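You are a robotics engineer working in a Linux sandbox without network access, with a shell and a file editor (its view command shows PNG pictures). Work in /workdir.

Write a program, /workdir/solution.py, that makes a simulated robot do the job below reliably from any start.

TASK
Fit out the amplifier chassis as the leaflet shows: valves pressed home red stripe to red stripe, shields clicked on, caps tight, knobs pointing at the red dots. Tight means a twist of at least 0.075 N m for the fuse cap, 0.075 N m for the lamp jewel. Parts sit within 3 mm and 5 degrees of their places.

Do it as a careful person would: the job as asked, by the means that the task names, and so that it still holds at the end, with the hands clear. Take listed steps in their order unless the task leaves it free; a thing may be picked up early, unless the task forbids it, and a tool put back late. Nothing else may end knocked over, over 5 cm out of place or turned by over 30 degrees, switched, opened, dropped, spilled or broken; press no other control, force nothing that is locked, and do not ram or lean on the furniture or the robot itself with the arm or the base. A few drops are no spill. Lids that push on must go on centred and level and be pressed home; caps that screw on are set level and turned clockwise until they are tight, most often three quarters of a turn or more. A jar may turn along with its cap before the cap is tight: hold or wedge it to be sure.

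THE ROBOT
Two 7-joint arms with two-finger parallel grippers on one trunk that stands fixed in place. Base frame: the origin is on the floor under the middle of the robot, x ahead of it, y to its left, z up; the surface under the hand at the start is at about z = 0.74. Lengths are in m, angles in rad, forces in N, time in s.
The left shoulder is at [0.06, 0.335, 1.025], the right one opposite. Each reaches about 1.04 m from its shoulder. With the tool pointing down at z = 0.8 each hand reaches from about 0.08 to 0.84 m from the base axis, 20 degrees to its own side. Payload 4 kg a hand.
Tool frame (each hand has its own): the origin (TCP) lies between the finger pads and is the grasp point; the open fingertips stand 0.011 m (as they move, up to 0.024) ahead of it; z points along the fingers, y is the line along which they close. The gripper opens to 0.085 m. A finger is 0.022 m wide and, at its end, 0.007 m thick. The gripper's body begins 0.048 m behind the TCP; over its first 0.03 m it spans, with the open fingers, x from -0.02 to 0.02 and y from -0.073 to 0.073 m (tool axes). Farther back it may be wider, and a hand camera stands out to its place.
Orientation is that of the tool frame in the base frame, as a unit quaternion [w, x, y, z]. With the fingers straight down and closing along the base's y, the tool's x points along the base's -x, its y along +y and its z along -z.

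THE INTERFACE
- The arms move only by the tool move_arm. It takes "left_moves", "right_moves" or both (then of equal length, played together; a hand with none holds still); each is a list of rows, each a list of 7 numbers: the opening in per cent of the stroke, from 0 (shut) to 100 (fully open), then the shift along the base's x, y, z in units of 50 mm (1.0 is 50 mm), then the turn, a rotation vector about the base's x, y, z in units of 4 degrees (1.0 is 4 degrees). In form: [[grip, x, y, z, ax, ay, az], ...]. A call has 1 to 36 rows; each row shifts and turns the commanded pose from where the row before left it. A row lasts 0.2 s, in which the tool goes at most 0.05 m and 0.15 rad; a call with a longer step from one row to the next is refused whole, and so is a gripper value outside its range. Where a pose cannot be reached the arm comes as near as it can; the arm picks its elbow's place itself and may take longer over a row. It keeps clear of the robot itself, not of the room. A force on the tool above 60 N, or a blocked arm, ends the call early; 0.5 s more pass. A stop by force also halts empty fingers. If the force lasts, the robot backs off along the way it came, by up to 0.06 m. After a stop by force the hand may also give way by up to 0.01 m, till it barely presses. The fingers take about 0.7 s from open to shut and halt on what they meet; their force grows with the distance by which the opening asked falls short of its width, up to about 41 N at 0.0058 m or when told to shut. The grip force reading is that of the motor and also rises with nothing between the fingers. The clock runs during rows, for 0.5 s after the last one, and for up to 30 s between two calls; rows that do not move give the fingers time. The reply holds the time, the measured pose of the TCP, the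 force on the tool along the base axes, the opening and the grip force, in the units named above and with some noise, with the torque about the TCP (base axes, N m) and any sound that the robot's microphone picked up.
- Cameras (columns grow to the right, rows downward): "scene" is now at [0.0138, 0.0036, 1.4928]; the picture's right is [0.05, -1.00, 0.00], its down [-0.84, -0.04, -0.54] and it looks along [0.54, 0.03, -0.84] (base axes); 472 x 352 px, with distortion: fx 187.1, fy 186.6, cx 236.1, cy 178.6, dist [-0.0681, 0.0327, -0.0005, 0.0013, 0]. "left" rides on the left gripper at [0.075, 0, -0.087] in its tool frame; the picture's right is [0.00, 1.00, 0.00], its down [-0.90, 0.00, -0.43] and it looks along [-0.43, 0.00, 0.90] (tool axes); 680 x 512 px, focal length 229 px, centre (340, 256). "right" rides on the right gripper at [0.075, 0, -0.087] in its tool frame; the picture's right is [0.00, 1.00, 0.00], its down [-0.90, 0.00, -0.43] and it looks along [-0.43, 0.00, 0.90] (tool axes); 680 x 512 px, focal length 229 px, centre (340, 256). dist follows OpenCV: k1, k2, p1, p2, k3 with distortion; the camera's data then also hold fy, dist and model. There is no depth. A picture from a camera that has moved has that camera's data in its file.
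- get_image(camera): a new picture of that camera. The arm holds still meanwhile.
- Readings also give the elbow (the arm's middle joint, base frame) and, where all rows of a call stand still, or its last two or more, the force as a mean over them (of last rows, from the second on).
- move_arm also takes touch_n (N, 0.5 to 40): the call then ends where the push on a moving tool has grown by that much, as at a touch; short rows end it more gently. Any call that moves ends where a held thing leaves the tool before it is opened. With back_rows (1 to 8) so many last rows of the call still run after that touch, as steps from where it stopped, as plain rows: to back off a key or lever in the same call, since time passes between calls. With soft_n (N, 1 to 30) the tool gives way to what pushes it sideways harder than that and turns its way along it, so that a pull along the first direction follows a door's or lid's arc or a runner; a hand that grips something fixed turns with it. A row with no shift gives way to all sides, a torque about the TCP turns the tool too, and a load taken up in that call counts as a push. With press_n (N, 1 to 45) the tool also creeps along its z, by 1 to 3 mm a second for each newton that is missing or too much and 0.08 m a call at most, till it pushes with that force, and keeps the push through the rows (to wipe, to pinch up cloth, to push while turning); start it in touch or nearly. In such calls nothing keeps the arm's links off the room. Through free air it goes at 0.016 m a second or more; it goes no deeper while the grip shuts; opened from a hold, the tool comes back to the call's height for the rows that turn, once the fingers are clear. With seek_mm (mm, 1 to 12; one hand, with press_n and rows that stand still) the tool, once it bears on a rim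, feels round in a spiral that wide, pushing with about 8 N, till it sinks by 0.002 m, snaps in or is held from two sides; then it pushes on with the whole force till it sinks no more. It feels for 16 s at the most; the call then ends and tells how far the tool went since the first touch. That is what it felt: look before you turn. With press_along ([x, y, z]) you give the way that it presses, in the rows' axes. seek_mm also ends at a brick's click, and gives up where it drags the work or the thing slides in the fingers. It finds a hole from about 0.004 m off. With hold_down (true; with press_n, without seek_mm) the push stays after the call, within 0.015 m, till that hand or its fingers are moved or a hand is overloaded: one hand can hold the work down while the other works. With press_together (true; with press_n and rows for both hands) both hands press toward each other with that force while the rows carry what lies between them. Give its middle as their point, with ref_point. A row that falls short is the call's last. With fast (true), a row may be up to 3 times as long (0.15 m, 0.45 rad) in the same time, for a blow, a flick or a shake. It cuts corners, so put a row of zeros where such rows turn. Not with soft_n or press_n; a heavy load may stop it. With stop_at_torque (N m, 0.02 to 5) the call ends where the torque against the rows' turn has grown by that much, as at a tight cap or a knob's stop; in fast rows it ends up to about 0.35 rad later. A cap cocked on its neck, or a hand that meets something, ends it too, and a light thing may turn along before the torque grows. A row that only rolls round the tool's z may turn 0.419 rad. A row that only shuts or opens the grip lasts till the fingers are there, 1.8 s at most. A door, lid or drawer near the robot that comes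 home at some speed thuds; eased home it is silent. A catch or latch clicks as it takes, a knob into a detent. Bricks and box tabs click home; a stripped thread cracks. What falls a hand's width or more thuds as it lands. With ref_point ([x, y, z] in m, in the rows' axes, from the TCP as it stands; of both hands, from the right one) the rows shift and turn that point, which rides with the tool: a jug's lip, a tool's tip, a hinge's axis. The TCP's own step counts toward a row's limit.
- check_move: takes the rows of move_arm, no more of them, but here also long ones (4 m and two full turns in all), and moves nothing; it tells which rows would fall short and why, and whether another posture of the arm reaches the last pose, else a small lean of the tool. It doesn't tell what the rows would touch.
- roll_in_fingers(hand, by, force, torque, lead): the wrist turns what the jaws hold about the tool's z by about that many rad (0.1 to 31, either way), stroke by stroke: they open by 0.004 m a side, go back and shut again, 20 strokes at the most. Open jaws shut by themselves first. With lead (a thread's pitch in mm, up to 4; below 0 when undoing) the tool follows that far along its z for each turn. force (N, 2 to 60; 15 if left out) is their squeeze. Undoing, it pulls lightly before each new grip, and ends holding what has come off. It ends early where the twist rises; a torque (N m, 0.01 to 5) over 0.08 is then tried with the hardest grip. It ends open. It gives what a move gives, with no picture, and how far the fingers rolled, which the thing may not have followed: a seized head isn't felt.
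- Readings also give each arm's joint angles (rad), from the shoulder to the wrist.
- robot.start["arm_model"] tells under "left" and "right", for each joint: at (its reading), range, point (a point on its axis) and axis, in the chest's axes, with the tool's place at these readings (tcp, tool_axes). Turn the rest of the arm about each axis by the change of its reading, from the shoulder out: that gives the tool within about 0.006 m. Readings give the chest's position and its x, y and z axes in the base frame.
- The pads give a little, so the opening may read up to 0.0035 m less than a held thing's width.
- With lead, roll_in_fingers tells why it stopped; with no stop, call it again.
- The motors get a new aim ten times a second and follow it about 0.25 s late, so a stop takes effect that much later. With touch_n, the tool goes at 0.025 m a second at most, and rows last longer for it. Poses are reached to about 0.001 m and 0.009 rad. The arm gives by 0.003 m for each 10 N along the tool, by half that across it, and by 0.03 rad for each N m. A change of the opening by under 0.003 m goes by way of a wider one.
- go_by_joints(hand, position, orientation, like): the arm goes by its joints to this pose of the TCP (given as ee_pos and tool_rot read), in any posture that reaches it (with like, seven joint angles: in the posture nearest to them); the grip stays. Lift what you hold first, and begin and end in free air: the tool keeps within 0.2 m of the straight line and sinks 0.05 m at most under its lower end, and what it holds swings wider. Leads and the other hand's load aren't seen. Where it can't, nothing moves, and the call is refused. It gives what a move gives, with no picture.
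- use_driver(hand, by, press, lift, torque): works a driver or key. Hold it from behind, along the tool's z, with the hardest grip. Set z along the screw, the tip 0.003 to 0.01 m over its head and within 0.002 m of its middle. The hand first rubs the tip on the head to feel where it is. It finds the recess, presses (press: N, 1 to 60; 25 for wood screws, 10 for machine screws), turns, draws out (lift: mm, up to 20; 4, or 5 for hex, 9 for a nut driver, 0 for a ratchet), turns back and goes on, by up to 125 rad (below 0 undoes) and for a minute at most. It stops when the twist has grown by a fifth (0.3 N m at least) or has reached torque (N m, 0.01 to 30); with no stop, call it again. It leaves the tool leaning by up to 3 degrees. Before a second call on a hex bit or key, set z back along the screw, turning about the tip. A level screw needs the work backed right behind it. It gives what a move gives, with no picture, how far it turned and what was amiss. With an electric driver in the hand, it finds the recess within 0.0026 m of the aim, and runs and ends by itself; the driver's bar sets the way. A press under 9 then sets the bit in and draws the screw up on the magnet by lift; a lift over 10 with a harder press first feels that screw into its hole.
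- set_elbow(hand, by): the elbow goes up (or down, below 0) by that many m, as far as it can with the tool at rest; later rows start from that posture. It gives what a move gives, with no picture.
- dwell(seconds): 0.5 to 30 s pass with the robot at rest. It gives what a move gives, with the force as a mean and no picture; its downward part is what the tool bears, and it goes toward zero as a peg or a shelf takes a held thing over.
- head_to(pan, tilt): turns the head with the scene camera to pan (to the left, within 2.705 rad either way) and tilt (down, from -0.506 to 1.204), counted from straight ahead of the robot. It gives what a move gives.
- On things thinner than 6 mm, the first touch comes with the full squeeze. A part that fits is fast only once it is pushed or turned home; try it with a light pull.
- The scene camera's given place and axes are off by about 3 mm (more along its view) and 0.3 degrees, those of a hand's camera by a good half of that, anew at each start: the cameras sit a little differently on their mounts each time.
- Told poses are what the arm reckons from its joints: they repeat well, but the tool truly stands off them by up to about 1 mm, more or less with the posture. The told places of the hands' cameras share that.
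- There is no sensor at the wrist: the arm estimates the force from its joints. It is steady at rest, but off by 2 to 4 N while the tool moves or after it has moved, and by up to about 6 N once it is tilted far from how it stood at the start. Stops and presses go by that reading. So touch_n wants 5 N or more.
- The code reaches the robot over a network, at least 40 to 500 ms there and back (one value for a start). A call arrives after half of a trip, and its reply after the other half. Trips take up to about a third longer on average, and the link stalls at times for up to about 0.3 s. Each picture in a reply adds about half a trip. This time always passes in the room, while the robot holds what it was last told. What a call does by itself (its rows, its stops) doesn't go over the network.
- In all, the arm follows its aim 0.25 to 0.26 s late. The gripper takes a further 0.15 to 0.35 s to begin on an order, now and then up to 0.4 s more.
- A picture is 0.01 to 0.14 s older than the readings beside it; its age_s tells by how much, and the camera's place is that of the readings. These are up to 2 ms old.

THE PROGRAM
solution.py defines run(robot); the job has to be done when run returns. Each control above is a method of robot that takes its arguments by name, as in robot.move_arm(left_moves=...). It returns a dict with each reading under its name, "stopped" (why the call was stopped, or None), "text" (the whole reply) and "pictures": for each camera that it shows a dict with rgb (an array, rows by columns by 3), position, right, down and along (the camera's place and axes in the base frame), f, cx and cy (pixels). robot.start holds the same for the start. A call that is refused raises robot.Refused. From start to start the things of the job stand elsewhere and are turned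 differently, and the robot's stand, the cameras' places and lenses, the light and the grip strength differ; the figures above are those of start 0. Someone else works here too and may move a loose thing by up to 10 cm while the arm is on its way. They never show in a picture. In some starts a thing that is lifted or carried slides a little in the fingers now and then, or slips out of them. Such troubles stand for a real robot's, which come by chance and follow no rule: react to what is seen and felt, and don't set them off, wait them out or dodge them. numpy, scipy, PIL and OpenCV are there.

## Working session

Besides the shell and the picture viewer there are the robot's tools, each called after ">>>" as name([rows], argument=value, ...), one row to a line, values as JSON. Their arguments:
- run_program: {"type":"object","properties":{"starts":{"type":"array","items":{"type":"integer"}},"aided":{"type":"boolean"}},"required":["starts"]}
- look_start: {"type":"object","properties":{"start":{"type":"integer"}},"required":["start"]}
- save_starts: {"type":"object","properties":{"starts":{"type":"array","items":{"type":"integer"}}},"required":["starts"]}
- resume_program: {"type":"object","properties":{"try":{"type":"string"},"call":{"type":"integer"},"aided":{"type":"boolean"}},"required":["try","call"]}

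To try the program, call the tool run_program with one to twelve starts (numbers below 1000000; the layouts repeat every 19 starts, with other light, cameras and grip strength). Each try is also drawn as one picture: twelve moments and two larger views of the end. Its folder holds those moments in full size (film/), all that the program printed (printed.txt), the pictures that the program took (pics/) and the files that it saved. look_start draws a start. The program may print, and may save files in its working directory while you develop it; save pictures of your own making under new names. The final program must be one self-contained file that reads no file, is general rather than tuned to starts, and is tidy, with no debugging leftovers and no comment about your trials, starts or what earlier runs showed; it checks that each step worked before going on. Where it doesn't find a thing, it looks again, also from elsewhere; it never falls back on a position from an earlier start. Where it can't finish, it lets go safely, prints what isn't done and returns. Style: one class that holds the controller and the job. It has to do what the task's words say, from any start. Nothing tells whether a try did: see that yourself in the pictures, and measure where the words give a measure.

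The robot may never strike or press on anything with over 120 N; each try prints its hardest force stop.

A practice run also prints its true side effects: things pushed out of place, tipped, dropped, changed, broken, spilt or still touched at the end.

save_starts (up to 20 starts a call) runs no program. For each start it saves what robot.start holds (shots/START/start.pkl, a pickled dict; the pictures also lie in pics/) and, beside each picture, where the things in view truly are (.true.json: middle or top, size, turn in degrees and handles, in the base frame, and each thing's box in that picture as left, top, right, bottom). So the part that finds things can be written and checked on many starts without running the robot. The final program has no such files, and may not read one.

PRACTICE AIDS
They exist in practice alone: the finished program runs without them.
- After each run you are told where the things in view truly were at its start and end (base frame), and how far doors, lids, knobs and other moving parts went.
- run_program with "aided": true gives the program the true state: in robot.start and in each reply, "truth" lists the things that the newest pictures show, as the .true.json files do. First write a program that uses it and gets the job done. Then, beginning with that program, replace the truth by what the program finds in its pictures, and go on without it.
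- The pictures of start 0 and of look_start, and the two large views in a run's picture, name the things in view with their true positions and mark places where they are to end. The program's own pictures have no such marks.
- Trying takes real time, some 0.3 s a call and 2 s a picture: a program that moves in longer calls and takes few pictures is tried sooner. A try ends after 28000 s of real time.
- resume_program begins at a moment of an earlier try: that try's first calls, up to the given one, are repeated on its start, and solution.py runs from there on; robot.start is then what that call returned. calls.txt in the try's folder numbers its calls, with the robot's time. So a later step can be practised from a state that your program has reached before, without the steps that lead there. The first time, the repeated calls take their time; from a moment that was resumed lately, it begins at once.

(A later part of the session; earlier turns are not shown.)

```bash
cd /workdir && cat src/d_plan.py
```

```text
# ---------------------------------------------------------------- reach and clearance

UPPER_ARM, FOREARM, WRIST = 0.421, 0.314, 0.3095
FULL_WIDTH = 0.085
PLENTY = 0.03
STANDOFF = 0.045
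UP = np.array([0, 0, 1.0, 0, 0, 0])


def stance(pos, axes, near=0):
    """A pose as six numbers: place, lean from the vertical (a level rotation vector) and yaw, both in degrees."""
    lean = swing(-EZ, axes[:, 2])
    yaw = bearing(lean.T @ axes @ -EX)
    return np.array([*pos, *Rotation.from_matrix(lean).as_rotvec(degrees=True)[:2], near + wrap(yaw - near)])


def poses_of(stances):
    s = np.atleast_2d(stances)
    lean = Rotation.from_rotvec(np.column_stack([s[:, 3:5], 0 * s[:, 0]]), degrees=True)
    return s[:, :3], (lean * Rotation.from_rotvec(s[:, 5:] * EZ, degrees=True)).as_matrix() @ DOWN


def pose_of(one):
    pos, axes = poses_of(one)
    return pos[0], axes[0]


def drawn_back(one, distance=STANDOFF):
    return np.append(one[:3] - distance * pose_of(one)[1][:, 2], one[3:])


def between(a, b, step, degrees):
    """Stances from a (left out) to b, no farther apart than this."""
    n = max(np.linalg.norm(b[:3] - a[:3]) / step, (np.linalg.norm(b[3:5] - a[3:5]) + abs(b[5] - a[5])) / degrees, 1)
    return np.linspace(a, b, int(np.ceil(n)) + 1)[1:]


def posture(hand, pos, axes):
    """The arm with its elbow up: forearm points, the wrist's roll, and how near (m) it is to a limit of reach."""
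    shoulder = np.array([0.06, SIDE[hand] * 0.335, 1.025])
    wrist = pos - WRIST * axes[:, :, 2]
    span = np.linalg.norm(wrist - shoulder, axis=1, keepdims=True)
    along = (wrist - shoulder) / span
    out = (UPPER_ARM ** 2 - FOREARM ** 2 + span ** 2) / (2 * span)
    elbow = shoulder + out * along + np.sqrt(np.maximum(UPPER_ARM ** 2 - out ** 2, 0)) * unit(EZ - along * along[:, 2:])
    x, y, z = np.einsum('pi,pij->jp', unit(wrist - elbow), axes)
    roll, bend = np.degrees(np.arctan2(y, x)), np.degrees(np.arccos(np.clip(z, -1, 1)))
    slack = np.min([0.73 - span[:, 0], span[:, 0] - 0.25, (116 - bend) * 0.003, (bend - 12) * 0.003], axis=0)
    return np.stack([wrist, (wrist + elbow) / 2, elbow], 1), roll, slack


def leeway(hand, pos, axes):
    _, roll, slack = posture(hand, pos, axes)
    return np.minimum(slack, (168 - abs(roll)) * 0.002)


def nearer_hand(point):
    return 'left' if point[1] > 0 else 'right'


def fill(boxes):
    """Balls (x, y, z, radius, whether part of a finger) that fill the boxes."""
    rows = []
    for b in boxes:
        radius = b.half.min()
        spans = [np.linspace(radius - h, h - radius, int(np.ceil((h - radius) / radius * 1.2)) + 1) for h in b.half]
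        rows += [(*(b.centre + b.axes @ p), radius, b.name == 'finger') for p in product(*spans)]
    return np.array(rows, np.float32)


@lru_cache(maxsize=None)
def hand_balls(width):
    return fill(hand_boxes(width))


def load_balls(held):
    radius = radius_of(held.kind)
    return np.float32([(*(held.top - d * held.axis), radius, 0)
                       for d in np.linspace(radius, length_of(held.kind) - 0.8 * radius, 6)])


def gap_to(thing, points):
    """The distance of the points from a box or a part."""
    if hasattr(thing, 'half'):
        return box_gap(thing, points)
    d = points - middle_of(thing)
    along = d @ thing.axis
    q = np.stack([abs(along) - length_of(thing.kind) / 2,
                  np.sqrt(np.maximum((d * d).sum(-1) - along ** 2, 0)) - radius_of(thing.kind)], -1)
    return np.linalg.norm(np.maximum(q, 0), axis=-1) + np.minimum(q.max(-1), 0)


def bounds(thing):
    if hasattr(thing, 'half'):
        centre, half = thing.centre, abs(thing.axes) @ thing.half
    else:
        centre, half = middle_of(thing), abs(thing.axis) * length_of(thing.kind) / 2 + radius_of(thing.kind)
    return np.float32(centre - half), np.float32(centre + half)


def clearance(hand, spheres, pos, axes, things):
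    """For each pose the least gap, up to PLENTY, that hand and forearm leave. Fingers may come low over a surface."""
    centres = np.float32(pos[:, None] + spheres[:, :3] @ axes.transpose(0, 2, 1))
    centres[..., 2] += 0.003 * spheres[:, 4]
    centres = np.concatenate([centres, np.float32(posture(hand, pos, axes)[0])], 1)
    radii = np.append(spheres[:, 3], [0.055] * 3)
    gaps = np.minimum(centres[..., 2] - BENCH_Z - radii, PLENTY)
    low, high = centres.min(0) - radii[:, None] - PLENTY, centres.max(0) + radii[:, None] + PLENTY
    for thing in things:
        a, b = bounds(thing)
        near = np.flatnonzero(((low < b) & (high > a)).all(1))
        if len(near):
            gaps[:, near] = np.minimum(gaps[:, near], gap_to(thing, centres[:, near]) - radii[near])
    return gaps.min(1)


def tightness(gap):
    """The cost of leaving no more than this gap."""
    return np.where(gap < 0.001, np.inf, (np.maximum(0.009 - gap, 0) / 0.004) ** 2 + 8 * (PLENTY - gap))


def strain(slack):
    """The cost of coming this near to a limit of reach."""
    return np.where(slack < 0, np.inf, ramp(slack, 0.035, 0) ** 2)


def windings(hand, start, goal):
    """The goal with its yaw wound either way round, first the way that doesn't run the wrist into its stop."""
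    short = wrap(goal[5] - start[5])
    goals = [np.append(goal[:5], start[5] + yaw) for yaw in (short, short - np.copysign(360, short))]
    roll = posture(hand, *poses_of(np.linspace(start, goals[0], 30)))[1]
    return goals[::-1] if abs(np.diff(roll)).max() > 180 else goals


def effort(way):
    return np.linalg.norm(np.diff(np.array(way)[:, :3], axis=0), axis=1).sum() + 0.02 * len(way)


def ways_between(start, goal, lane):
    """The corners of ways that go straight, over the top, or by the lane at x = lane; the shortest first."""
    ways = [[start, goal]]
    heights = [*np.arange(min(start[2], goal[2]), 1.1, 0.02), max(start[2], goal[2])]
    for z, via in product(heights, ([], [start], [goal], [start, goal])):
        xy = np.array([start[:2]] + [(lane, v[1]) for v in via] + [goal[:2]])
        share = np.cumsum(np.r_[0, np.linalg.norm(np.diff(xy, axis=0), axis=1) + 1e-3])[:, None]
        level = np.column_stack([xy, np.full(len(xy), z), start[3:] + share / share[-1] * (goal - start)[3:]])
        ways.append([start, *level, goal])
    return sorted(ways, key=effort)


def plan_route(hand, spheres, start, goal, things, haze, lane):
    """The corners of a way that keeps clear of things, with side steps at its ends if need be; or None.

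    Away from its ends it also stays over the haze, the room into which tall things may have been moved.
    """
    ends = poses_of([start, goal])
    end_gaps, least_slack = clearance(hand, spheres, *ends, things), min(*posture(hand, *ends)[2], 0) - 0.004

    def price(way):
        pos, axes = poses_of(np.vstack([way[0]] + [between(a, b, 0.014, 10) for a, b in zip(way, way[1:])]))
        if posture(hand, pos, axes)[2].min() < least_slack:
            return np.inf
        gap, offsets = clearance(hand, spheres, pos, axes, things), pos - ends[0][:, None]
        if gap.min() < min(end_gaps.min() - 0.002, 0.004):
            return np.inf
        wanted = np.minimum((end_gaps[:, None] + 0.3 * np.linalg.norm(offsets, axis=-1)).min(0), 0.016)
        abroad = np.linalg.norm(offsets[..., :2], axis=-1).min(0) > 0.06
        hazy = 0.004 - clearance(hand, spheres, pos[abroad], axes[abroad], haze) if abroad.any() else 0
        return effort(way) + 20 * np.maximum(wanted - gap, 0).sum() + 3 * np.maximum(hazy, 0).sum()

    def cheapest(ways):
        least, best = np.inf, None
        for way in ways:
            cost = price(way) if effort(way) < least else np.inf
            if cost < least:
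                least, best = cost, way
        return best

    def side_step(end):
        shifts = product((-0.08, -0.04, 0, 0.04, 0.08), (-0.06, 0, 0.06), (0.02, 0.06, 0.12))
        steps = np.array([(*(end[:3] + shift), *(share * end[3:5]), end[5]) for shift in shifts for share in (1, 0.5, 0)])
        pos, axes = poses_of(steps)
        room = clearance(hand, spheres, pos, axes, things) + np.minimum(posture(hand, pos, axes)[2], 0.06) + 0.2 * pos[:, 2]
        costs = {k: price([end, steps[k]]) - 10 * room[k] for k in np.argsort(-room)[:60]}
        best = min(costs, key=costs.get)
        return steps[best] if np.isfinite(costs[best]) else end

    return (cheapest(ways_between(start, goal, lane))
            or cheapest([start, *way, goal] for way in ways_between(side_step(start), side_step(goal), lane)))


def travel_times(hand, start, stances):
    roll = posture(hand, *poses_of(np.vstack([start, stances])))[1]
    steps = np.array(stances) - start
    return np.linalg.norm(steps[:, :3], axis=1) / 0.2 + np.linalg.norm(steps[:, 3:5], axis=1) / 20 + abs(roll[1:] - roll[0]) / 40


def short_tour(hand, start, stances):
    """The stances in an order that always goes on to the nearest."""
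    left, tour = list(stances), [start]
    while left:
        tour.append(left.pop(travel_times(hand, tour[-1], left).argmin()))
    return tour[1:]


def plan_views(hand, targets, anchors, leans, heights, floor, start, things, count, valve=None):
    """Stances, clear of things, from which the hand's camera sees the targets from near and from different sides.

    If a valve is given, one of them faces its stripe.
    """
    camera, looking = np.array([0.075, 0, -0.087]), turn(EY, -25.5)
    offsets = list(product((-0.1, 0.35, 0.7), (-0.7, -0.35, 0, 0.35, 0.7))) if len(anchors) == 1 else [(0.1, 0)]
    first = start[5] + ((bearing(valve.mark) - start[5]) % 45 if valve else 0)
    turns = np.array([(0, 0, 0, *lean, first + yaw) for lean in leans for yaw in range(-180, 180, 45)])
    shifts = np.array([h * np.array([u, v, -1]) - camera for h in heights for u, v in offsets])
    stances = np.array([(*(anchor + axes @ shift), *s[3:])
                        for anchor in anchors for s, axes in zip(turns, poses_of(turns)[1]) for shift in shifts])
    stances = stances[(leeway(hand, *poses_of(stances)) > 0.025) & (stances[:, 2] > floor)]
    if not len(stances):
        return []
    pos, axes = poses_of(stances)
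    rays = np.float32(targets - (pos + axes @ camera)[:, None])
    x, y, z = np.moveaxis(rays @ axes @ looking, -1, 0)
    down, side, distance = -x / np.maximum(z, 1e-3), abs(y) / np.maximum(z, 1e-3), np.linalg.norm(rays, axis=-1)
    seen = (down > -0.95) & (side < 1.2) & ((down < 0.05) | (side < 0.25) & (down < 0.4)) & (distance < 0.4)
    rays /= distance[..., None]
    for thing in things:
        gaps = gap_to(thing, targets)
        near = np.flatnonzero((gaps > 0) & (gaps < 0.1))
        for back in (0.015, 0.03, 0.05, 0.08, 0.12) if len(near) else ():
            seen[:, near] &= gap_to(thing, targets[near] - back * rays[:, near]) > 0
    gain = np.zeros((*seen.shape, 4, 4), np.float32)
    gain[..., :3, :3] = np.eye(3) - rays[..., None] * rays[..., None, :]
    if valve:
        gain[..., 3, 3] = ramp(-rays @ valve.mark, 0.1, 0.55) / (1 + (rays @ np.cross(valve.axis, valve.mark) / 0.12) ** 2)
    gain *= (seen * (0.15 / distance) ** 2)[..., None, None]
    known = np.tile(np.float32(0.05 * np.eye(4)), (len(targets), 1, 1))
    spheres = np.vstack([hand_balls(FULL_WIDTH), hand_balls(0.02)])
    chosen, at, barred = [], start, np.zeros(len(stances), bool)
    for _ in range(count):
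        haste = 0.1 if len(anchors) == 1 else 0.005
        worth = np.log(np.linalg.det(known + gain)).mean(1) - haste * travel_times(hand, at, stances)
        ranking = np.argsort(-worth)
        for batch in np.array_split(ranking[~barred[ranking]], len(ranking) // 25 + 1):
            if len(batch):
                barred[batch] = clearance(hand, spheres, pos[batch], axes[batch], things) < 0.012
                if not barred[batch].all():
                    break
        if barred.all():
            break
        k = ranking[~barred[ranking]][0]
        chosen.append(stances[k])
        known, at = known + gain[k], stances[k]
        barred |= np.linalg.norm((stances - at) * [1, 1, 1, 0.002, 0.002, 0.002], axis=1) < 0.03
    return chosen


# ---------------------------------------------------------------- grips

# In mm under the top: where the fingertips go in a grip from the top (best, least), and the stretch that can be gripped.
GRIP = {'fuse': (9, 7, 0, 32), 'bulb': (11, 9, 3, 27), 'fuse cap': (13, 10, 0, 18), 'jewel': (18, 16, 4, 22),
        'knob': (13, 10, 0, 17), 'shield': (24, 14, 0, 67), 'small valve': (24, 20, 12, 49),
        'power valve': (28, 22, 12, 68), 'rectifier': (30, 22, 10, 82)}
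ROLLS = np.arange(0, 360, 10)
SCREWED = ('jewel', 'fuse cap')
# The cost of standing a part on the bench for a new grip: the more, the likelier it topples.
STANDING = {'jewel': 2.2, 'fuse cap': 2.2, 'knob': 2.2, 'shield': 2.2, 'small valve': 3, 'fuse': 3, 'bulb': 3.5}


def open_width(kind):
    return round(2 * radius_of(kind) + 0.008, 3)


@lru_cache(maxsize=None)
def grips(kind):
    """Ways to hold a part: slant of the fingers to its axis, its top and axis in the tool frame, and a cost."""
    best, least, first, last = GRIP[kind]
    tip, ways = reach_of_tips(2 * radius_of(kind)), []
    body = fill([b for b in hand_boxes(2 * radius_of(kind)) if b.name not in ('finger', 'link')])
    for depth, cost in ((best, 0), (least, 0.6)):
        ways.append(Record(kind=kind, slant=0, top=EZ * (tip - depth * MM), axis=-EZ, cost=cost, free=0))
    for slant, flip, depth, deep in product((20, 45, 65, 90, 115, 135), (1, -1), np.linspace(first + 3, last, 7), (1.6, 3.2, 5.5, 9)):
        sin, cos = np.sin(np.radians(slant)), np.cos(np.radians(slant))
        upper = depth - min(11 / sin, deep / max(-cos, 1e-3))
        lower = depth + min(11 / sin, deep / max(cos, 1e-3))
        covered = min(lower, last) - max(upper, first)
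        if covered > 7:
            axis = np.array([flip * sin, 0, -cos])
            middle = (min(lower, last) + max(upper, first)) / 2
            cost = ramp(covered, 16, 7) + ramp(deep + 6 * abs(cos), 9, 0) + abs(middle - SHAPES[kind]['length'] / 2) / 60
            way = Record(kind=kind, slant=slant, top=EZ * (tip - deep * MM) + depth * MM * axis, axis=axis, cost=cost,
                         free=upper - 13 * abs(cos) / sin)
            if (gap_to(way, body[:, :3]) - body[:, 3]).min() > 0.002:
                ways.append(way)
    return ways


def tool_poses(held, top, axis):
    """The poses of the tool, rolled round the axis, that put a held part's top and axis here."""
    frame = np.stack([np.cross(EY, held.axis), EY, held.axis], 1)
    level = across(axis)[0] if abs(axis[2]) > 0.995 else unit(np.cross(EZ, axis))
    rolls = Rotation.from_rotvec(np.outer(np.radians(ROLLS), axis)).as_matrix()
    axes = rolls @ np.stack([np.cross(level, axis), level, axis], 1) @ frame.T
    return top - axes @ held.top, axes


def fingertips(pos, axes, width):
    """The corners of the fingers' ends at each pose."""
    tips = np.array([(x, y * (width / 2 + out), reach_of_tips(width))
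                     for x in (-0.011, 0, 0.011) for y in (-1, 1) for out in (0.002, 0.008)])
    return pos[:, None] + tips @ axes.transpose(0, 2, 1)


def shifts_to_room(part, things, front):
    """Level shifts that take a part past things to where it has more room, and not beyond x = front; the best first."""
    def gaps(points):
        return np.min([gap_to(thing, points) for thing in things], 0)

    centres, radius = balls(part.kind, part.top, part.axis)
    things = [thing for thing in things if bounds(thing)[1][2] > lowest(part.kind, part.top, part.axis) + 0.004]
    worth = {}
    for degrees, length in product(range(0, 360, 20), (0.02, 0.04, 0.06)):
        shift = turn(EZ, bearing(part.axis) + degrees) @ EX * length
        path = centres + np.linspace(0, 1, 7)[:, None, None] * shift
        if gaps(path).min() > min(gaps(centres).min(), radius) - 0.001 and path[-1, :, 0].min() > min(front, centres[:, 0].min()):
            room = sum(np.minimum(gaps(path[-1] + z * EZ), 0.03 + z / 2).mean() for z in (0, 0.04, 0.08))
            worth[tuple(shift)] = room + 0.01 * abs(unit(shift) @ part.axis) - 0.1 * length
    return np.array(sorted(worth, key=worth.get, reverse=True))


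def ways_on(grip):
    """What can be done with a part that is held like this, and what each way costs in itself."""
    kind, costs = grip.kind, {'lay': 7}
    if grip.slant <= (0 if kind in SCREWED else 45):
        costs['insert'] = grip.slant / 18
    if kind in STANDING and grip.slant <= 90:
        costs['stand'] = STANDING[kind]
    if grip.slant >= 65 and grip.free > GRIP[kind][1] + 3:
        costs['pass'] = 3
    elif length_of(kind) > 0.05:
        costs['pass'] = 6
    return costs
```

```bash
cd /workdir && sed -n 1,430p src/e_job.py
```

```text
# ---------------------------------------------------------------- the job

# The leaflet's steps: kind, places, height of the seated top and length of the way in (mm), pressing force (N).
STEPS = [('bulb', [LAMP_HOLDER], 27, 11, 10),
         ('fuse', [FUSE_HOLDER], 31.5, 18.5, 6),
         ('jewel', [LAMP_HOLDER], 32.5, 16.5, 5),
         ('fuse cap', [FUSE_HOLDER], 35.5, 14, 5),
         ('small valve', NOVAL, 62.5, 7.5, 16),
         ('shield', NOVAL, 67, 62.5, 12),
         ('power valve', OCTAL[:2], 82.5, 14.5, 25),
         ('rectifier', OCTAL[2:], 96.5, 14.5, 25),
         ('knob', SHAFTS, 19, 13.5, 10)]
SILENT = ('fuse', *SCREWED)
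TIGHT = 0.1
LEAST_TURN = 4.5
PARK = np.array([0.36, 0.63, 0.97, 0, 0, 80])
PARK_JOINTS = [-0.8, 0.35, 0, 1.7, 0, 1.1, 1.9]
LEANS = [(0, 0), (25, 0), (-25, 0), (0, 25), (0, -25)]
CELL = 0.003
Mishap = RuntimeError


class ChassisFitter:
    """Controls both arms and does the job. A Mishap ends the current action; the job goes on from what is then known."""

    def __init__(self, robot):
        self.robot, self.read, self.snapped = robot, robot.start, False
        self.mount = {hand: np.zeros(6) for hand in SIDE}
        self.offset = {hand: np.zeros(3) for hand in SIDE}
        self.bench_colour = {hand: np.array([4.9, 0.19, 0.4]) for hand in SIDE}
        self.aim = {hand: stance(*self.pose(hand)) for hand in SIDE}
        self.opening = dict.fromkeys(SIDE, FULL_WIDTH)
        self.held = dict.fromkeys(SIDE)
        self.origin, self.axes, self.leaflet, self.rack = None, None, [320, -320], None
        self.boxes, self.loose, self.sites = [], [], []
        self.floor, self.clutter, self.surveys = None, None, 0
        self.missing, self.doubts, self.shunned = [], [], []
        self.chance = np.random.default_rng(0)

    # ------------------------------------------------------------ moving

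    def pose(self, hand):
        w, x, y, z = self.read[hand + '_tool_rot']
        return np.array(self.read[hand + '_ee_pos']) - self.offset[hand], Rotation.from_quat([x, y, z, w]).as_matrix()

    def width(self, hand):
        return self.read[hand + '_gripper_width']

    def error(self, hand, goal):
        """How far (m, degrees) the tool stands from the goal."""
        (pos, axes), (wanted, wanted_axes) = self.pose(hand), pose_of(goal)
        return np.linalg.norm(pos - wanted), np.degrees(Rotation.from_matrix(axes @ wanted_axes.T).magnitude())

    def is_at(self, hand, goal, distance, degrees):
        return all(np.less(self.error(hand, goal), (distance, degrees)))

    def rows(self, hand, stances):
        pos, axes = poses_of(np.vstack([self.aim[hand], stances]))
        turns = Rotation.from_matrix(axes[1:] @ axes[:-1].transpose(0, 2, 1)).as_rotvec(degrees=True)
        grip = np.full((len(stances), 1), 100 * min(self.opening[hand] / FULL_WIDTH, 1))
        return np.hstack([grip, np.diff(pos, axis=0) / 0.05, turns / 4]).tolist()

    def take_in(self, hand, reply, free):
        """Note a reply. After a free move the arm's aim is where it was sent; else it is where the tool stands."""
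        self.read = reply
        for sound in re.findall(r'\b(snap|pop)\b', reply['text']):
            self.snapped = sound == 'snap'
        measured = stance(*self.pose(hand), self.aim[hand][5])
        share = 0.3 if free and not reply['stopped'] and self.is_at(hand, self.aim[hand], 0.003, 2) else 1
        self.aim[hand] = self.aim[hand] + share * (measured - self.aim[hand])

    def play(self, hand, stances, **options):
        """Move through the stances. Only a touch or a press that was asked for may end that early."""
        for first in range(0, len(stances), 36):
            chunk = stances[first:first + 36]
            reply = self.robot.move_arm(**{hand + '_moves': self.rows(hand, chunk)}, **options)
            self.aim[hand] = chunk[-1]
            self.take_in(hand, reply, 'press_n' not in options)
            slipped = 'left the tool' in (reply['stopped'] or '')
            self.check_loads(hand if slipped else None)
            if slipped or reply['stopped'] and not options:
                raise Mishap(reply['stopped'])
            if reply['stopped']:
                break

    def check_loads(self, suspect):
        """Notice when a held part is gone, draw back from where it fell, and note that place for a search."""
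        for hand, held in self.held.items():
            if held and (hand == suspect or self.width(hand) < held.width - 0.004):
                self.held[hand] = None
                self.set_opening(hand, 0)
                if self.width(hand) < 0.5 * held.width:
                    self.missing.append(middle_of(placed(held, *self.pose(hand))))
                    if not self.held[OTHER[hand]]:
                        self.slide(hand, self.aim[hand] + 0.04 * UP)
                    #D log('  SLIP at', rel(self.missing[-1]))
                    raise Mishap(f'the {held.kind} slipped out')
                self.held[hand], held.width = held, self.width(hand)

    def slide(self, hand, goal, step=0.02, **options):
        """Go straight to a goal near by."""
        goal = np.append(goal[:5], self.aim[hand][5] + wrap(goal[5] - self.aim[hand][5]))
        self.play(hand, np.vstack([between(self.aim[hand], goal, step, 4), goal]), **options)

    def arrive(self, hand, goal):
        """Go straight to a goal near by, and make up for what the arm falls short."""
        self.slide(hand, goal, 0.01)
        if not self.is_at(hand, goal, 0.0006, 0.6):
            self.aim[hand] = stance(*self.pose(hand), self.aim[hand][5])
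            self.slide(hand, goal)
        if not self.is_at(hand, goal, 0.0025, 2):
            self.shunned.append((hand, goal))
            #D log('  short', hand, rel(goal[:3]), goal[3:], np.array(self.error(hand, goal)) * [1000, 1])
            raise Mishap('the arm fell short')

    def set_opening(self, hand, width):
        if width != self.opening[hand] or width == 0:
            self.opening[hand] = width
            self.play(hand, np.tile(self.aim[hand], (2, 1)))

    def press(self, hand, force, **options):
        self.play(hand, np.tile(self.aim[hand], (6, 1)), press_n=force, press_along=[0, 0, -1], **options)

    def scenery(self, but=None):
        parts = [p for p in self.loose if trust(p) > 0.7 or not self.is_astray(p)]
        parts += [site.part for site in self.sites if site.part]
        return self.boxes + [p for p in parts if not (but and overlap(p, but))]

    def other_hand(self, hand):
        other = OTHER[hand]
        width = open_width(self.held[other].kind) if self.held[other] else self.width(other)
        return [placed(b, *self.pose(other)) for b in hand_boxes(width)]

    def things(self, hand):
        load = self.held[OTHER[hand]]
        return self.scenery() + self.other_hand(hand) + ([placed(load, *self.pose(OTHER[hand]))] if load else [])

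    def haze(self):
        """The room that things may take up which have not been seen yet, or have been moved since."""
        boxes = [box('haze', (0, -900, 0), (1200, 900, 35 if self.surveys else 108), BENCH_Z * EZ)]
        for part in self.loose:
            height = (bounds(part)[1][2] - radius_of(part.kind) * abs(part.axis[2]) - BENCH_Z) / MM
            if trust(part) > 0.75 and height > 35:
                boxes.append(box('haze', (-115, -115, 0), (115, 115, height), np.append(part.top[:2], BENCH_Z)))
        return boxes

    def travel(self, hand, goal):
        """Go to a goal round all that is known."""
        held, start = self.held[hand], self.aim[hand]
        spheres = np.vstack([hand_balls(round(self.width(hand), 3))] + ([load_balls(held)] if held else []))
        for end in windings(hand, start, goal):
            way = plan_route(hand, spheres, start, end, self.things(hand), self.haze(), self.origin[0] - 0.14)
            if way is None:
                continue
            legs = [np.vstack([between(a, b, 0.028 if held else 0.045, 7), b])
                    for a, b in zip(way, way[1:]) if abs(a - b).max() > 1e-6]
            stances = np.vstack(legs or [end])
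            coarse = stances[::-(len(stances) // 37 + 1)][::-1]
            if 'every row is in reach' in self.robot.check_move(**{hand + '_moves': self.rows(hand, coarse)})['text']:
                self.play(hand, stances)
                if self.is_at(hand, end, 0.004, 3):
                    return
                break
        self.shunned.append((hand, goal))
        #D log('  noway', hand, rel(start[:3]), start[3:], '->', rel(goal[:3]), goal[3:], 'route' if way is not None else 'no route', np.array(self.error(hand, goal)) * [1000, 1]); keep('noway', goal=goal, hand=hand, **state())
        raise Mishap('no way there')

    def is_wound(self, hand, most):
        """Whether the shoulder's joints have wandered from their usual posture."""
        _, pitch, roll = self.read[hand + '_joint angles'][:3]
        return pitch < -0.2 or abs(roll) > most

    def park(self, hand):
        """Take the hand out of the way, and bring its arm back to the usual posture."""
        goal = PARK * [1, SIDE[hand], 1, 1, 1, SIDE[hand]]
        if not self.is_at(hand, goal, 0.02, 10):
            try:
                self.travel(hand, goal)
            except Mishap:
                self.travel(hand, np.array([min(self.aim[hand][0], self.origin[0]), self.aim[hand][1], PARK[2], *self.aim[hand][3:]]))
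        if self.is_wound(hand, 0.7) or not self.is_at(hand, goal, 0.02, 10):
            x, y, z, w = Rotation.from_matrix(pose_of(goal)[1]).as_quat()
            #D log('  unwind', hand, self.read[hand + '_joint angles'])
            self.take_in(hand, self.robot.go_by_joints(hand=hand, position=list(goal[:3]), orientation=[w, x, y, z],
                                                       like=PARK_JOINTS), False)
            #D log('  unwound', hand, self.read[hand + '_joint angles'])

    def make_room(self, hand):
        """Park the other hand, unless it holds a part out to this one."""
        if not self.held[OTHER[hand]]:
            self.park(OTHER[hand])

    # ------------------------------------------------------------ looking

    def picture(self, camera):
        return self.robot.get_image(camera=camera)['pictures'][camera]

    def snap(self, hand):
        view = make_view(self.picture(hand), self.mount[hand])
        view.pos = view.pos - self.offset[hand]
        hidden = hand_mask(view, *self.pose(hand), self.width(hand))
        develop(view, self.boxes + self.other_hand(hand), hidden, self.bench_colour[hand])
        self.bench_colour[hand] = view.bench_colour
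        return view

    def tour(self, hand, stances, take, enough=None):
        """Take a picture at each of the stances that can be reached, till there are enough."""
        pictures = []
        for goal in stances:
            if len(pictures) == enough:
                break
            try:
                self.travel(hand, goal)
            except Mishap:
                continue
            self.set_opening(hand, FULL_WIDTH)
            pictures.append(take(hand))
        return pictures

    def look_at(self, hand, part, count, leans=LEANS):
        self.make_room(hand)
        targets = part.top - np.outer([0.1, 0.3, 0.7], part.axis) * length_of(part.kind)
        anchor = targets[1] + self.chance.uniform(-0.008, 0.008, 3)
        valve = part if part.mark is not None and part.kind != 'knob' else None
        stances = plan_views(hand, targets, [anchor], leans, (0.13, 0.16, 0.2), 0, self.aim[hand], self.things(hand),
                             count + 3, valve)
        views = self.tour(hand, stances, self.snap, count)
        if len(views) < 2:
            raise Mishap(f'no view of the {part.kind}')
        return views

    def look_over(self, hand, low, high, count):
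        """Pictures of a rectangle of the bench, taken from above all that may stand on it."""
        def grid(step):
            xs, ys = (np.arange(a + self.chance.uniform(0, step / 2), b, step) for a, b in zip(low, high))
            return np.array([(x, y, BENCH_Z + 0.015) for x in xs for y in ys])

        self.make_room(hand)
        targets = grid(0.04)
        for b in self.boxes:
            if b.name in ('chassis', 'rack'):
                targets[box_gap(b, targets) < 0, 2] += 2 * b.half[2]
        targets = targets[np.all([box_gap(b, targets) > 0.002 for b in self.boxes], 0)]
        stances = plan_views(hand, targets, grid(0.08), LEANS, (0.22, 0.26), BENCH_Z + 0.145, self.aim[hand],
                             self.things(hand), count)
        return self.tour(hand, short_tour(hand, self.aim[hand], stances), self.snap)

    def on_chassis(self, points):
        """Points in the chassis' own frame."""
        return (points - self.origin) @ self.axes

    def is_astray(self, part):
        """Whether a loose part lies on the chassis."""
        return all(abs(self.on_chassis(middle_of(part))[:2]) < (0.087, 0.155))

    def remember(self, views, low, high, count):
        """Bring what is known of a rectangle of the bench up to date."""
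        self.clutter[bench_seen(views, self.floor)] = 0
        kinds = [kind for kind in SHAPES if kind == 'thumb nut' or self.open_sites(kind)]
        found = find_parts(views, kinds, self.boxes, [*low, BENCH_Z + 0.003], [*high, BENCH_Z + 0.105], count)
        unseen = []
        for part in self.loose:
            middle = middle_of(part)
            near = best_views(views, middle, 7) if ((low < middle[:2]) & (middle[:2] < high)).all() else []
            again = settle(near, part, self.boxes) if len(near) > 1 else None
            if again and trust(again) > 0.75:
                found.append(again)
            elif not again or trust(again) > 0.5:
                unseen.append(part)
        found = strongest([p for p in found if trust(p) > 0.55 and self.may_be_loose(p)])
        for part in found:
            part.mark, _ = find_mark(best_views(views, part.top, 8), part)
        self.loose = strongest(found + [p for p in unseen if not any(trust(q) > 0.75 and overlap(p, q) for q in found)])

    def may_be_loose(self, part):
        """False for a part in its place, and for the pictures of parts on the leaflet."""
        x, y, _ = self.on_chassis(middle_of(part)) / MM
        fitted = any(overlap(part, site.part) for site in self.sites if site.part)
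        return not fitted and not (x > 60 and abs(y) < 150) and not (x > 105 and self.leaflet[1] < y < self.leaflet[0])

    def furnish(self):
        self.boxes = furniture(self.origin, self.axes, self.leaflet, self.rack)

    def find_chassis(self):
        picture = self.robot.start['pictures']['scene']
        for pan, tilt in ((0, 0.9), (0.3, 1.05), (-0.3, 0.8), (None, None)):
            score, self.origin, yaw = spot_chassis(make_view(picture))
            if score > 0.75:
                self.axes = turn(EZ, yaw)
                return self.furnish()
            if pan is not None:
                for hand in SIDE:
                    self.slide(hand, np.append([0.33, SIDE[hand] * 0.46], self.aim[hand][2:]), 0.04)
                self.robot.head_to(pan=pan, tilt=tilt)
                picture = self.picture('scene')
        raise Mishap('the chassis was not found')

    def calibrate_hand(self, hand):
        """Find the camera's mount, and where this arm takes the chassis to be. The first hand fixes the frame."""
        self.make_room(hand)
        side, yaw = SIDE[hand], bearing(self.axes[:, 0])
        for x, z in ((-0.02, 0.09), (-0.04, 0.1), (-0.01, 0.12)):
            stances = [np.array([*(self.origin + self.axes @ [x, side * y, z]), side * lean, 0, side * spin])
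                       for y, lean, spin in ((0, 0, 0), (-0.07, 0, 0), (0, 25, 0), (0, -25, 0), (0, 0, 180), (0.07, 0, 90))]
            pictures = self.tour(hand, stances, self.picture)
            result = calibrate(pictures, self.origin, yaw) if pictures else None
            if result:
                break
        else:
            raise Mishap('the sockets were not found')
        self.mount[hand], origin, yaw = result
        if not self.sites:
            self.lay_out(np.append(origin[:2], BENCH_Z + CHASSIS_HEIGHT), turn(EZ, yaw))
        self.offset[hand] = origin - self.origin
        #D log('calibrated', hand, len(pictures), self.mount[hand] * 1000, origin * 1000, yaw)
        self.aim[hand] = stance(*self.pose(hand))

    def lay_out(self, origin, axes):
        self.origin, self.axes = origin, axes
        self.furnish()
        self.sites = [Record(kind=kind, top=origin + axes @ np.array([x, y, top]) * MM, axis=EZ, way=way * MM, force=force,
                             mark=axes @ EX * (1 if kind == 'knob' else -1) if kind in MARK else None,
                             part=None, done=False, seated=False, fast=False, turned=0, tries=0)
                      for kind, places, top, way, force in STEPS for x, y, _ in places]
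        self.floor = plane_grid(np.append(origin[:2], BENCH_Z + 0.004), np.eye(3), 110, 180, CELL)
        self.clutter = np.ones(self.floor.shape[:2], np.float32)

    def survey(self, hand):
        """Look over this hand's half of the bench for the leaflet's edge, the rack and the parts."""
        self.make_room(hand)
        side = SIDE[hand]
        stances = [np.array([*(self.origin + self.axes @ [x, side * y, 0.125]), 0, lean, side * yaw])
                   for x, y, lean, yaw in ((0, 0.31, -20, 50), (0.02, 0.39, 0, 90), (0.02, 0.245, 0, 270))]
        views = self.tour(hand, stances, self.snap)
        for view in views:
            set_depth(view, furniture(self.origin, self.axes, (100, -100), None))
        self.leaflet[side < 0] = find_leaflet_edge(views, self.origin, self.axes, side)
        self.furnish()
        low = self.origin[:2] + [-0.22, min(-side * 0.01, side * 0.4)]
        high = low + [0.51, 0.41]
        views += self.look_over(hand, low, high, 11)
        self.rack = find_rack(views, self.origin) or self.rack
        self.furnish()
        for view in views:
            set_depth(view, self.boxes)
        #D log('survey', hand, len(views), self.leaflet, self.rack and rel(self.rack.centre))
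        self.remember(views, low, high, 8)
        #D log('  ', *[f'{p.kind}{rel(middle_of(p))}{angle(p.axis, EZ):.0f}/{trust(p):.2f}' for p in self.loose if side * rel(p.top)[1] > -10]); keep('survey', **state())

    def search(self, place):
        """Look round the place where a part was last known to be."""
        low, high = np.maximum(place[:2] - 0.14, self.origin[:2] - [0.22, 1]), place[:2] + 0.14
        self.remember(self.look_over(nearer_hand(place), low, high, 6), low, high, 4)
        #D log('search', rel(place), *[vs(p) for p in self.loose if np.linalg.norm(p.top - place) < 0.25 and trust(p) > 0.65 and p.kind == next(s.kind for s in self.sites if not s.done)]); keep('search', **state())

    def doubts_about(self, part):
        return sum(np.linalg.norm(middle_of(part) - place) < 0.008 for place in self.doubts)

    def inspect(self, hand, part):
        """The part as seen from near by, and those views."""
        views, middle = self.look_at(hand, part, 3), middle_of(part)
        self.remember(views, middle[:2] - 0.06, middle[:2] + 0.06, 2)
        same = [p for p in self.loose if p.kind == part.kind and overlap(p, part)]
        if not same:
            if trust(part) > 0.8:
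                self.missing.append(middle)
            raise Mishap(f'the {part.kind} is not there')
        fresh = settle(views, same[0], self.boxes)
        enough = (0.78 if length_of(part.kind) < 0.04 else 0.68) - 0.04 * self.surveys
        if trust(fresh) < enough - 0.1 or (trust(fresh) + trust(part)) / 2 < enough:
            self.doubts.append(middle_of(same[0]))
            #D log('unclear', hand, vs(fresh))
            raise Mishap(f'the {part.kind} is not plain to see')
        vars(same[0]).update(vars(fresh), mark=find_mark(views, fresh)[0])
        #D log('seen', hand, vs(same[0]), 'sg', find_mark(views, fresh)[1], 'was', trust(part))
        return same[0], views

    # ------------------------------------------------------------ choosing

    def open_sites(self, kind):
        return [site for site in self.sites if site.kind == kind and not site.done]

    def pose_costs(self, hand, width, pos, axes, things, cost=0, bound=np.inf, most=None):
        """What it costs to have the hand at each of these poses, and to come there and go again opened this wide."""
        ends = np.concatenate([pos, pos - STANDOFF * axes[:, :, 2], pos + STANDOFF * EZ])
        slack = leeway(hand, ends, np.tile(axes, (3, 1, 1))).reshape(3, -1).min(0)
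        cost = cost + strain(slack) + (angle(axes[:, :, 2], -EZ) / 60) ** 2
        for who, goal in self.shunned:
            there, turned = pose_of(goal)
            alike = np.einsum('pij,ij->p', axes, turned) > 1 + 2 * np.cos(np.radians(25))
            cost = cost + 2 * (who == hand) * alike * (np.linalg.norm(pos - there, axis=1) < 0.1)
        able = np.argsort(cost)[:most]
        able = able[cost[able] < bound]
        total = np.full(len(pos), np.inf)
        if len(able):
            sweep = pos[able] - np.multiply.outer(np.linspace(0, STANDOFF, 4), axes[able, :, 2])
            gaps = clearance(hand, hand_balls(width), sweep.reshape(-1, 3), np.tile(axes[able], (4, 1, 1)), things)
            total[able] = cost[able] + tightness(gaps.reshape(4, -1).min(0))
        return total

    def clutter_at(self, points):
        """For each row of points: the share of them that is low over a spot not seen to be bare bench."""
        cells = (points - self.floor[0, 0])[..., 1::-1] / CELL
        return (lookup(self.clutter, cells) * (points[..., 2] < BENCH_Z + 0.014)).mean(-1)

    def free_spots(self, but):
        """Two places on the bench in front of the chassis, within both hands' reach, with room round them."""
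        spots = np.array([(self.origin[0] - x, y, BENCH_Z) for x in (0.145, 0.165) for y in np.arange(-0.16, 0.17, 0.02)])
        ring = plane_grid(np.zeros(3), np.eye(3), 3, 3, 0.008).reshape(-1, 3)
        room = np.min([gap_to(thing, spots + 0.01 * EZ) for thing in self.scenery(but)], 0)
        order = spots[np.argsort(self.clutter_at(spots[:, None] + ring) - 20 * np.minimum(room, 0.055) + abs(spots[:, 1]))]
        return order[0], next(s for s in order if np.linalg.norm(s - order[0]) > 0.07)

    def plan_insertions(self, hand, grip, marks, things, bound):
        """For each open site and each direction that the mark may have in the hand: cost and pose of the tool there."""
        for site in self.open_sites(grip.kind):
            if site.part and any(thing is site.part for thing in things):
                continue
            pos, axes = tool_poses(grip, site.top, EZ)
            cost = 0.4 - 2 * SIDE[hand] * self.on_chassis(site.top)[1]
            if site.mark is not None and site.kind != 'knob':
                cost = cost + 0.8 * ramp(angle(axes[:, :, 0], site.mark), 60, 150)
            cost = self.pose_costs(hand, open_width(grip.kind), pos, axes, things, cost, bound)
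            k = [cost.argmin()] if marks is None else (marks @ (site.mark @ axes).T).argmax(1)
            yield Record(way='insert', site=site, cost=cost[k], pos=pos[k], axes=axes[k])

    def plan_sequels(self, hand, grip, marks, things, spots, bound=np.inf, tried=(), blind=False):
        """The ways to go on with a part in this grip. Marks lists the directions that its mark may have, if known."""
```

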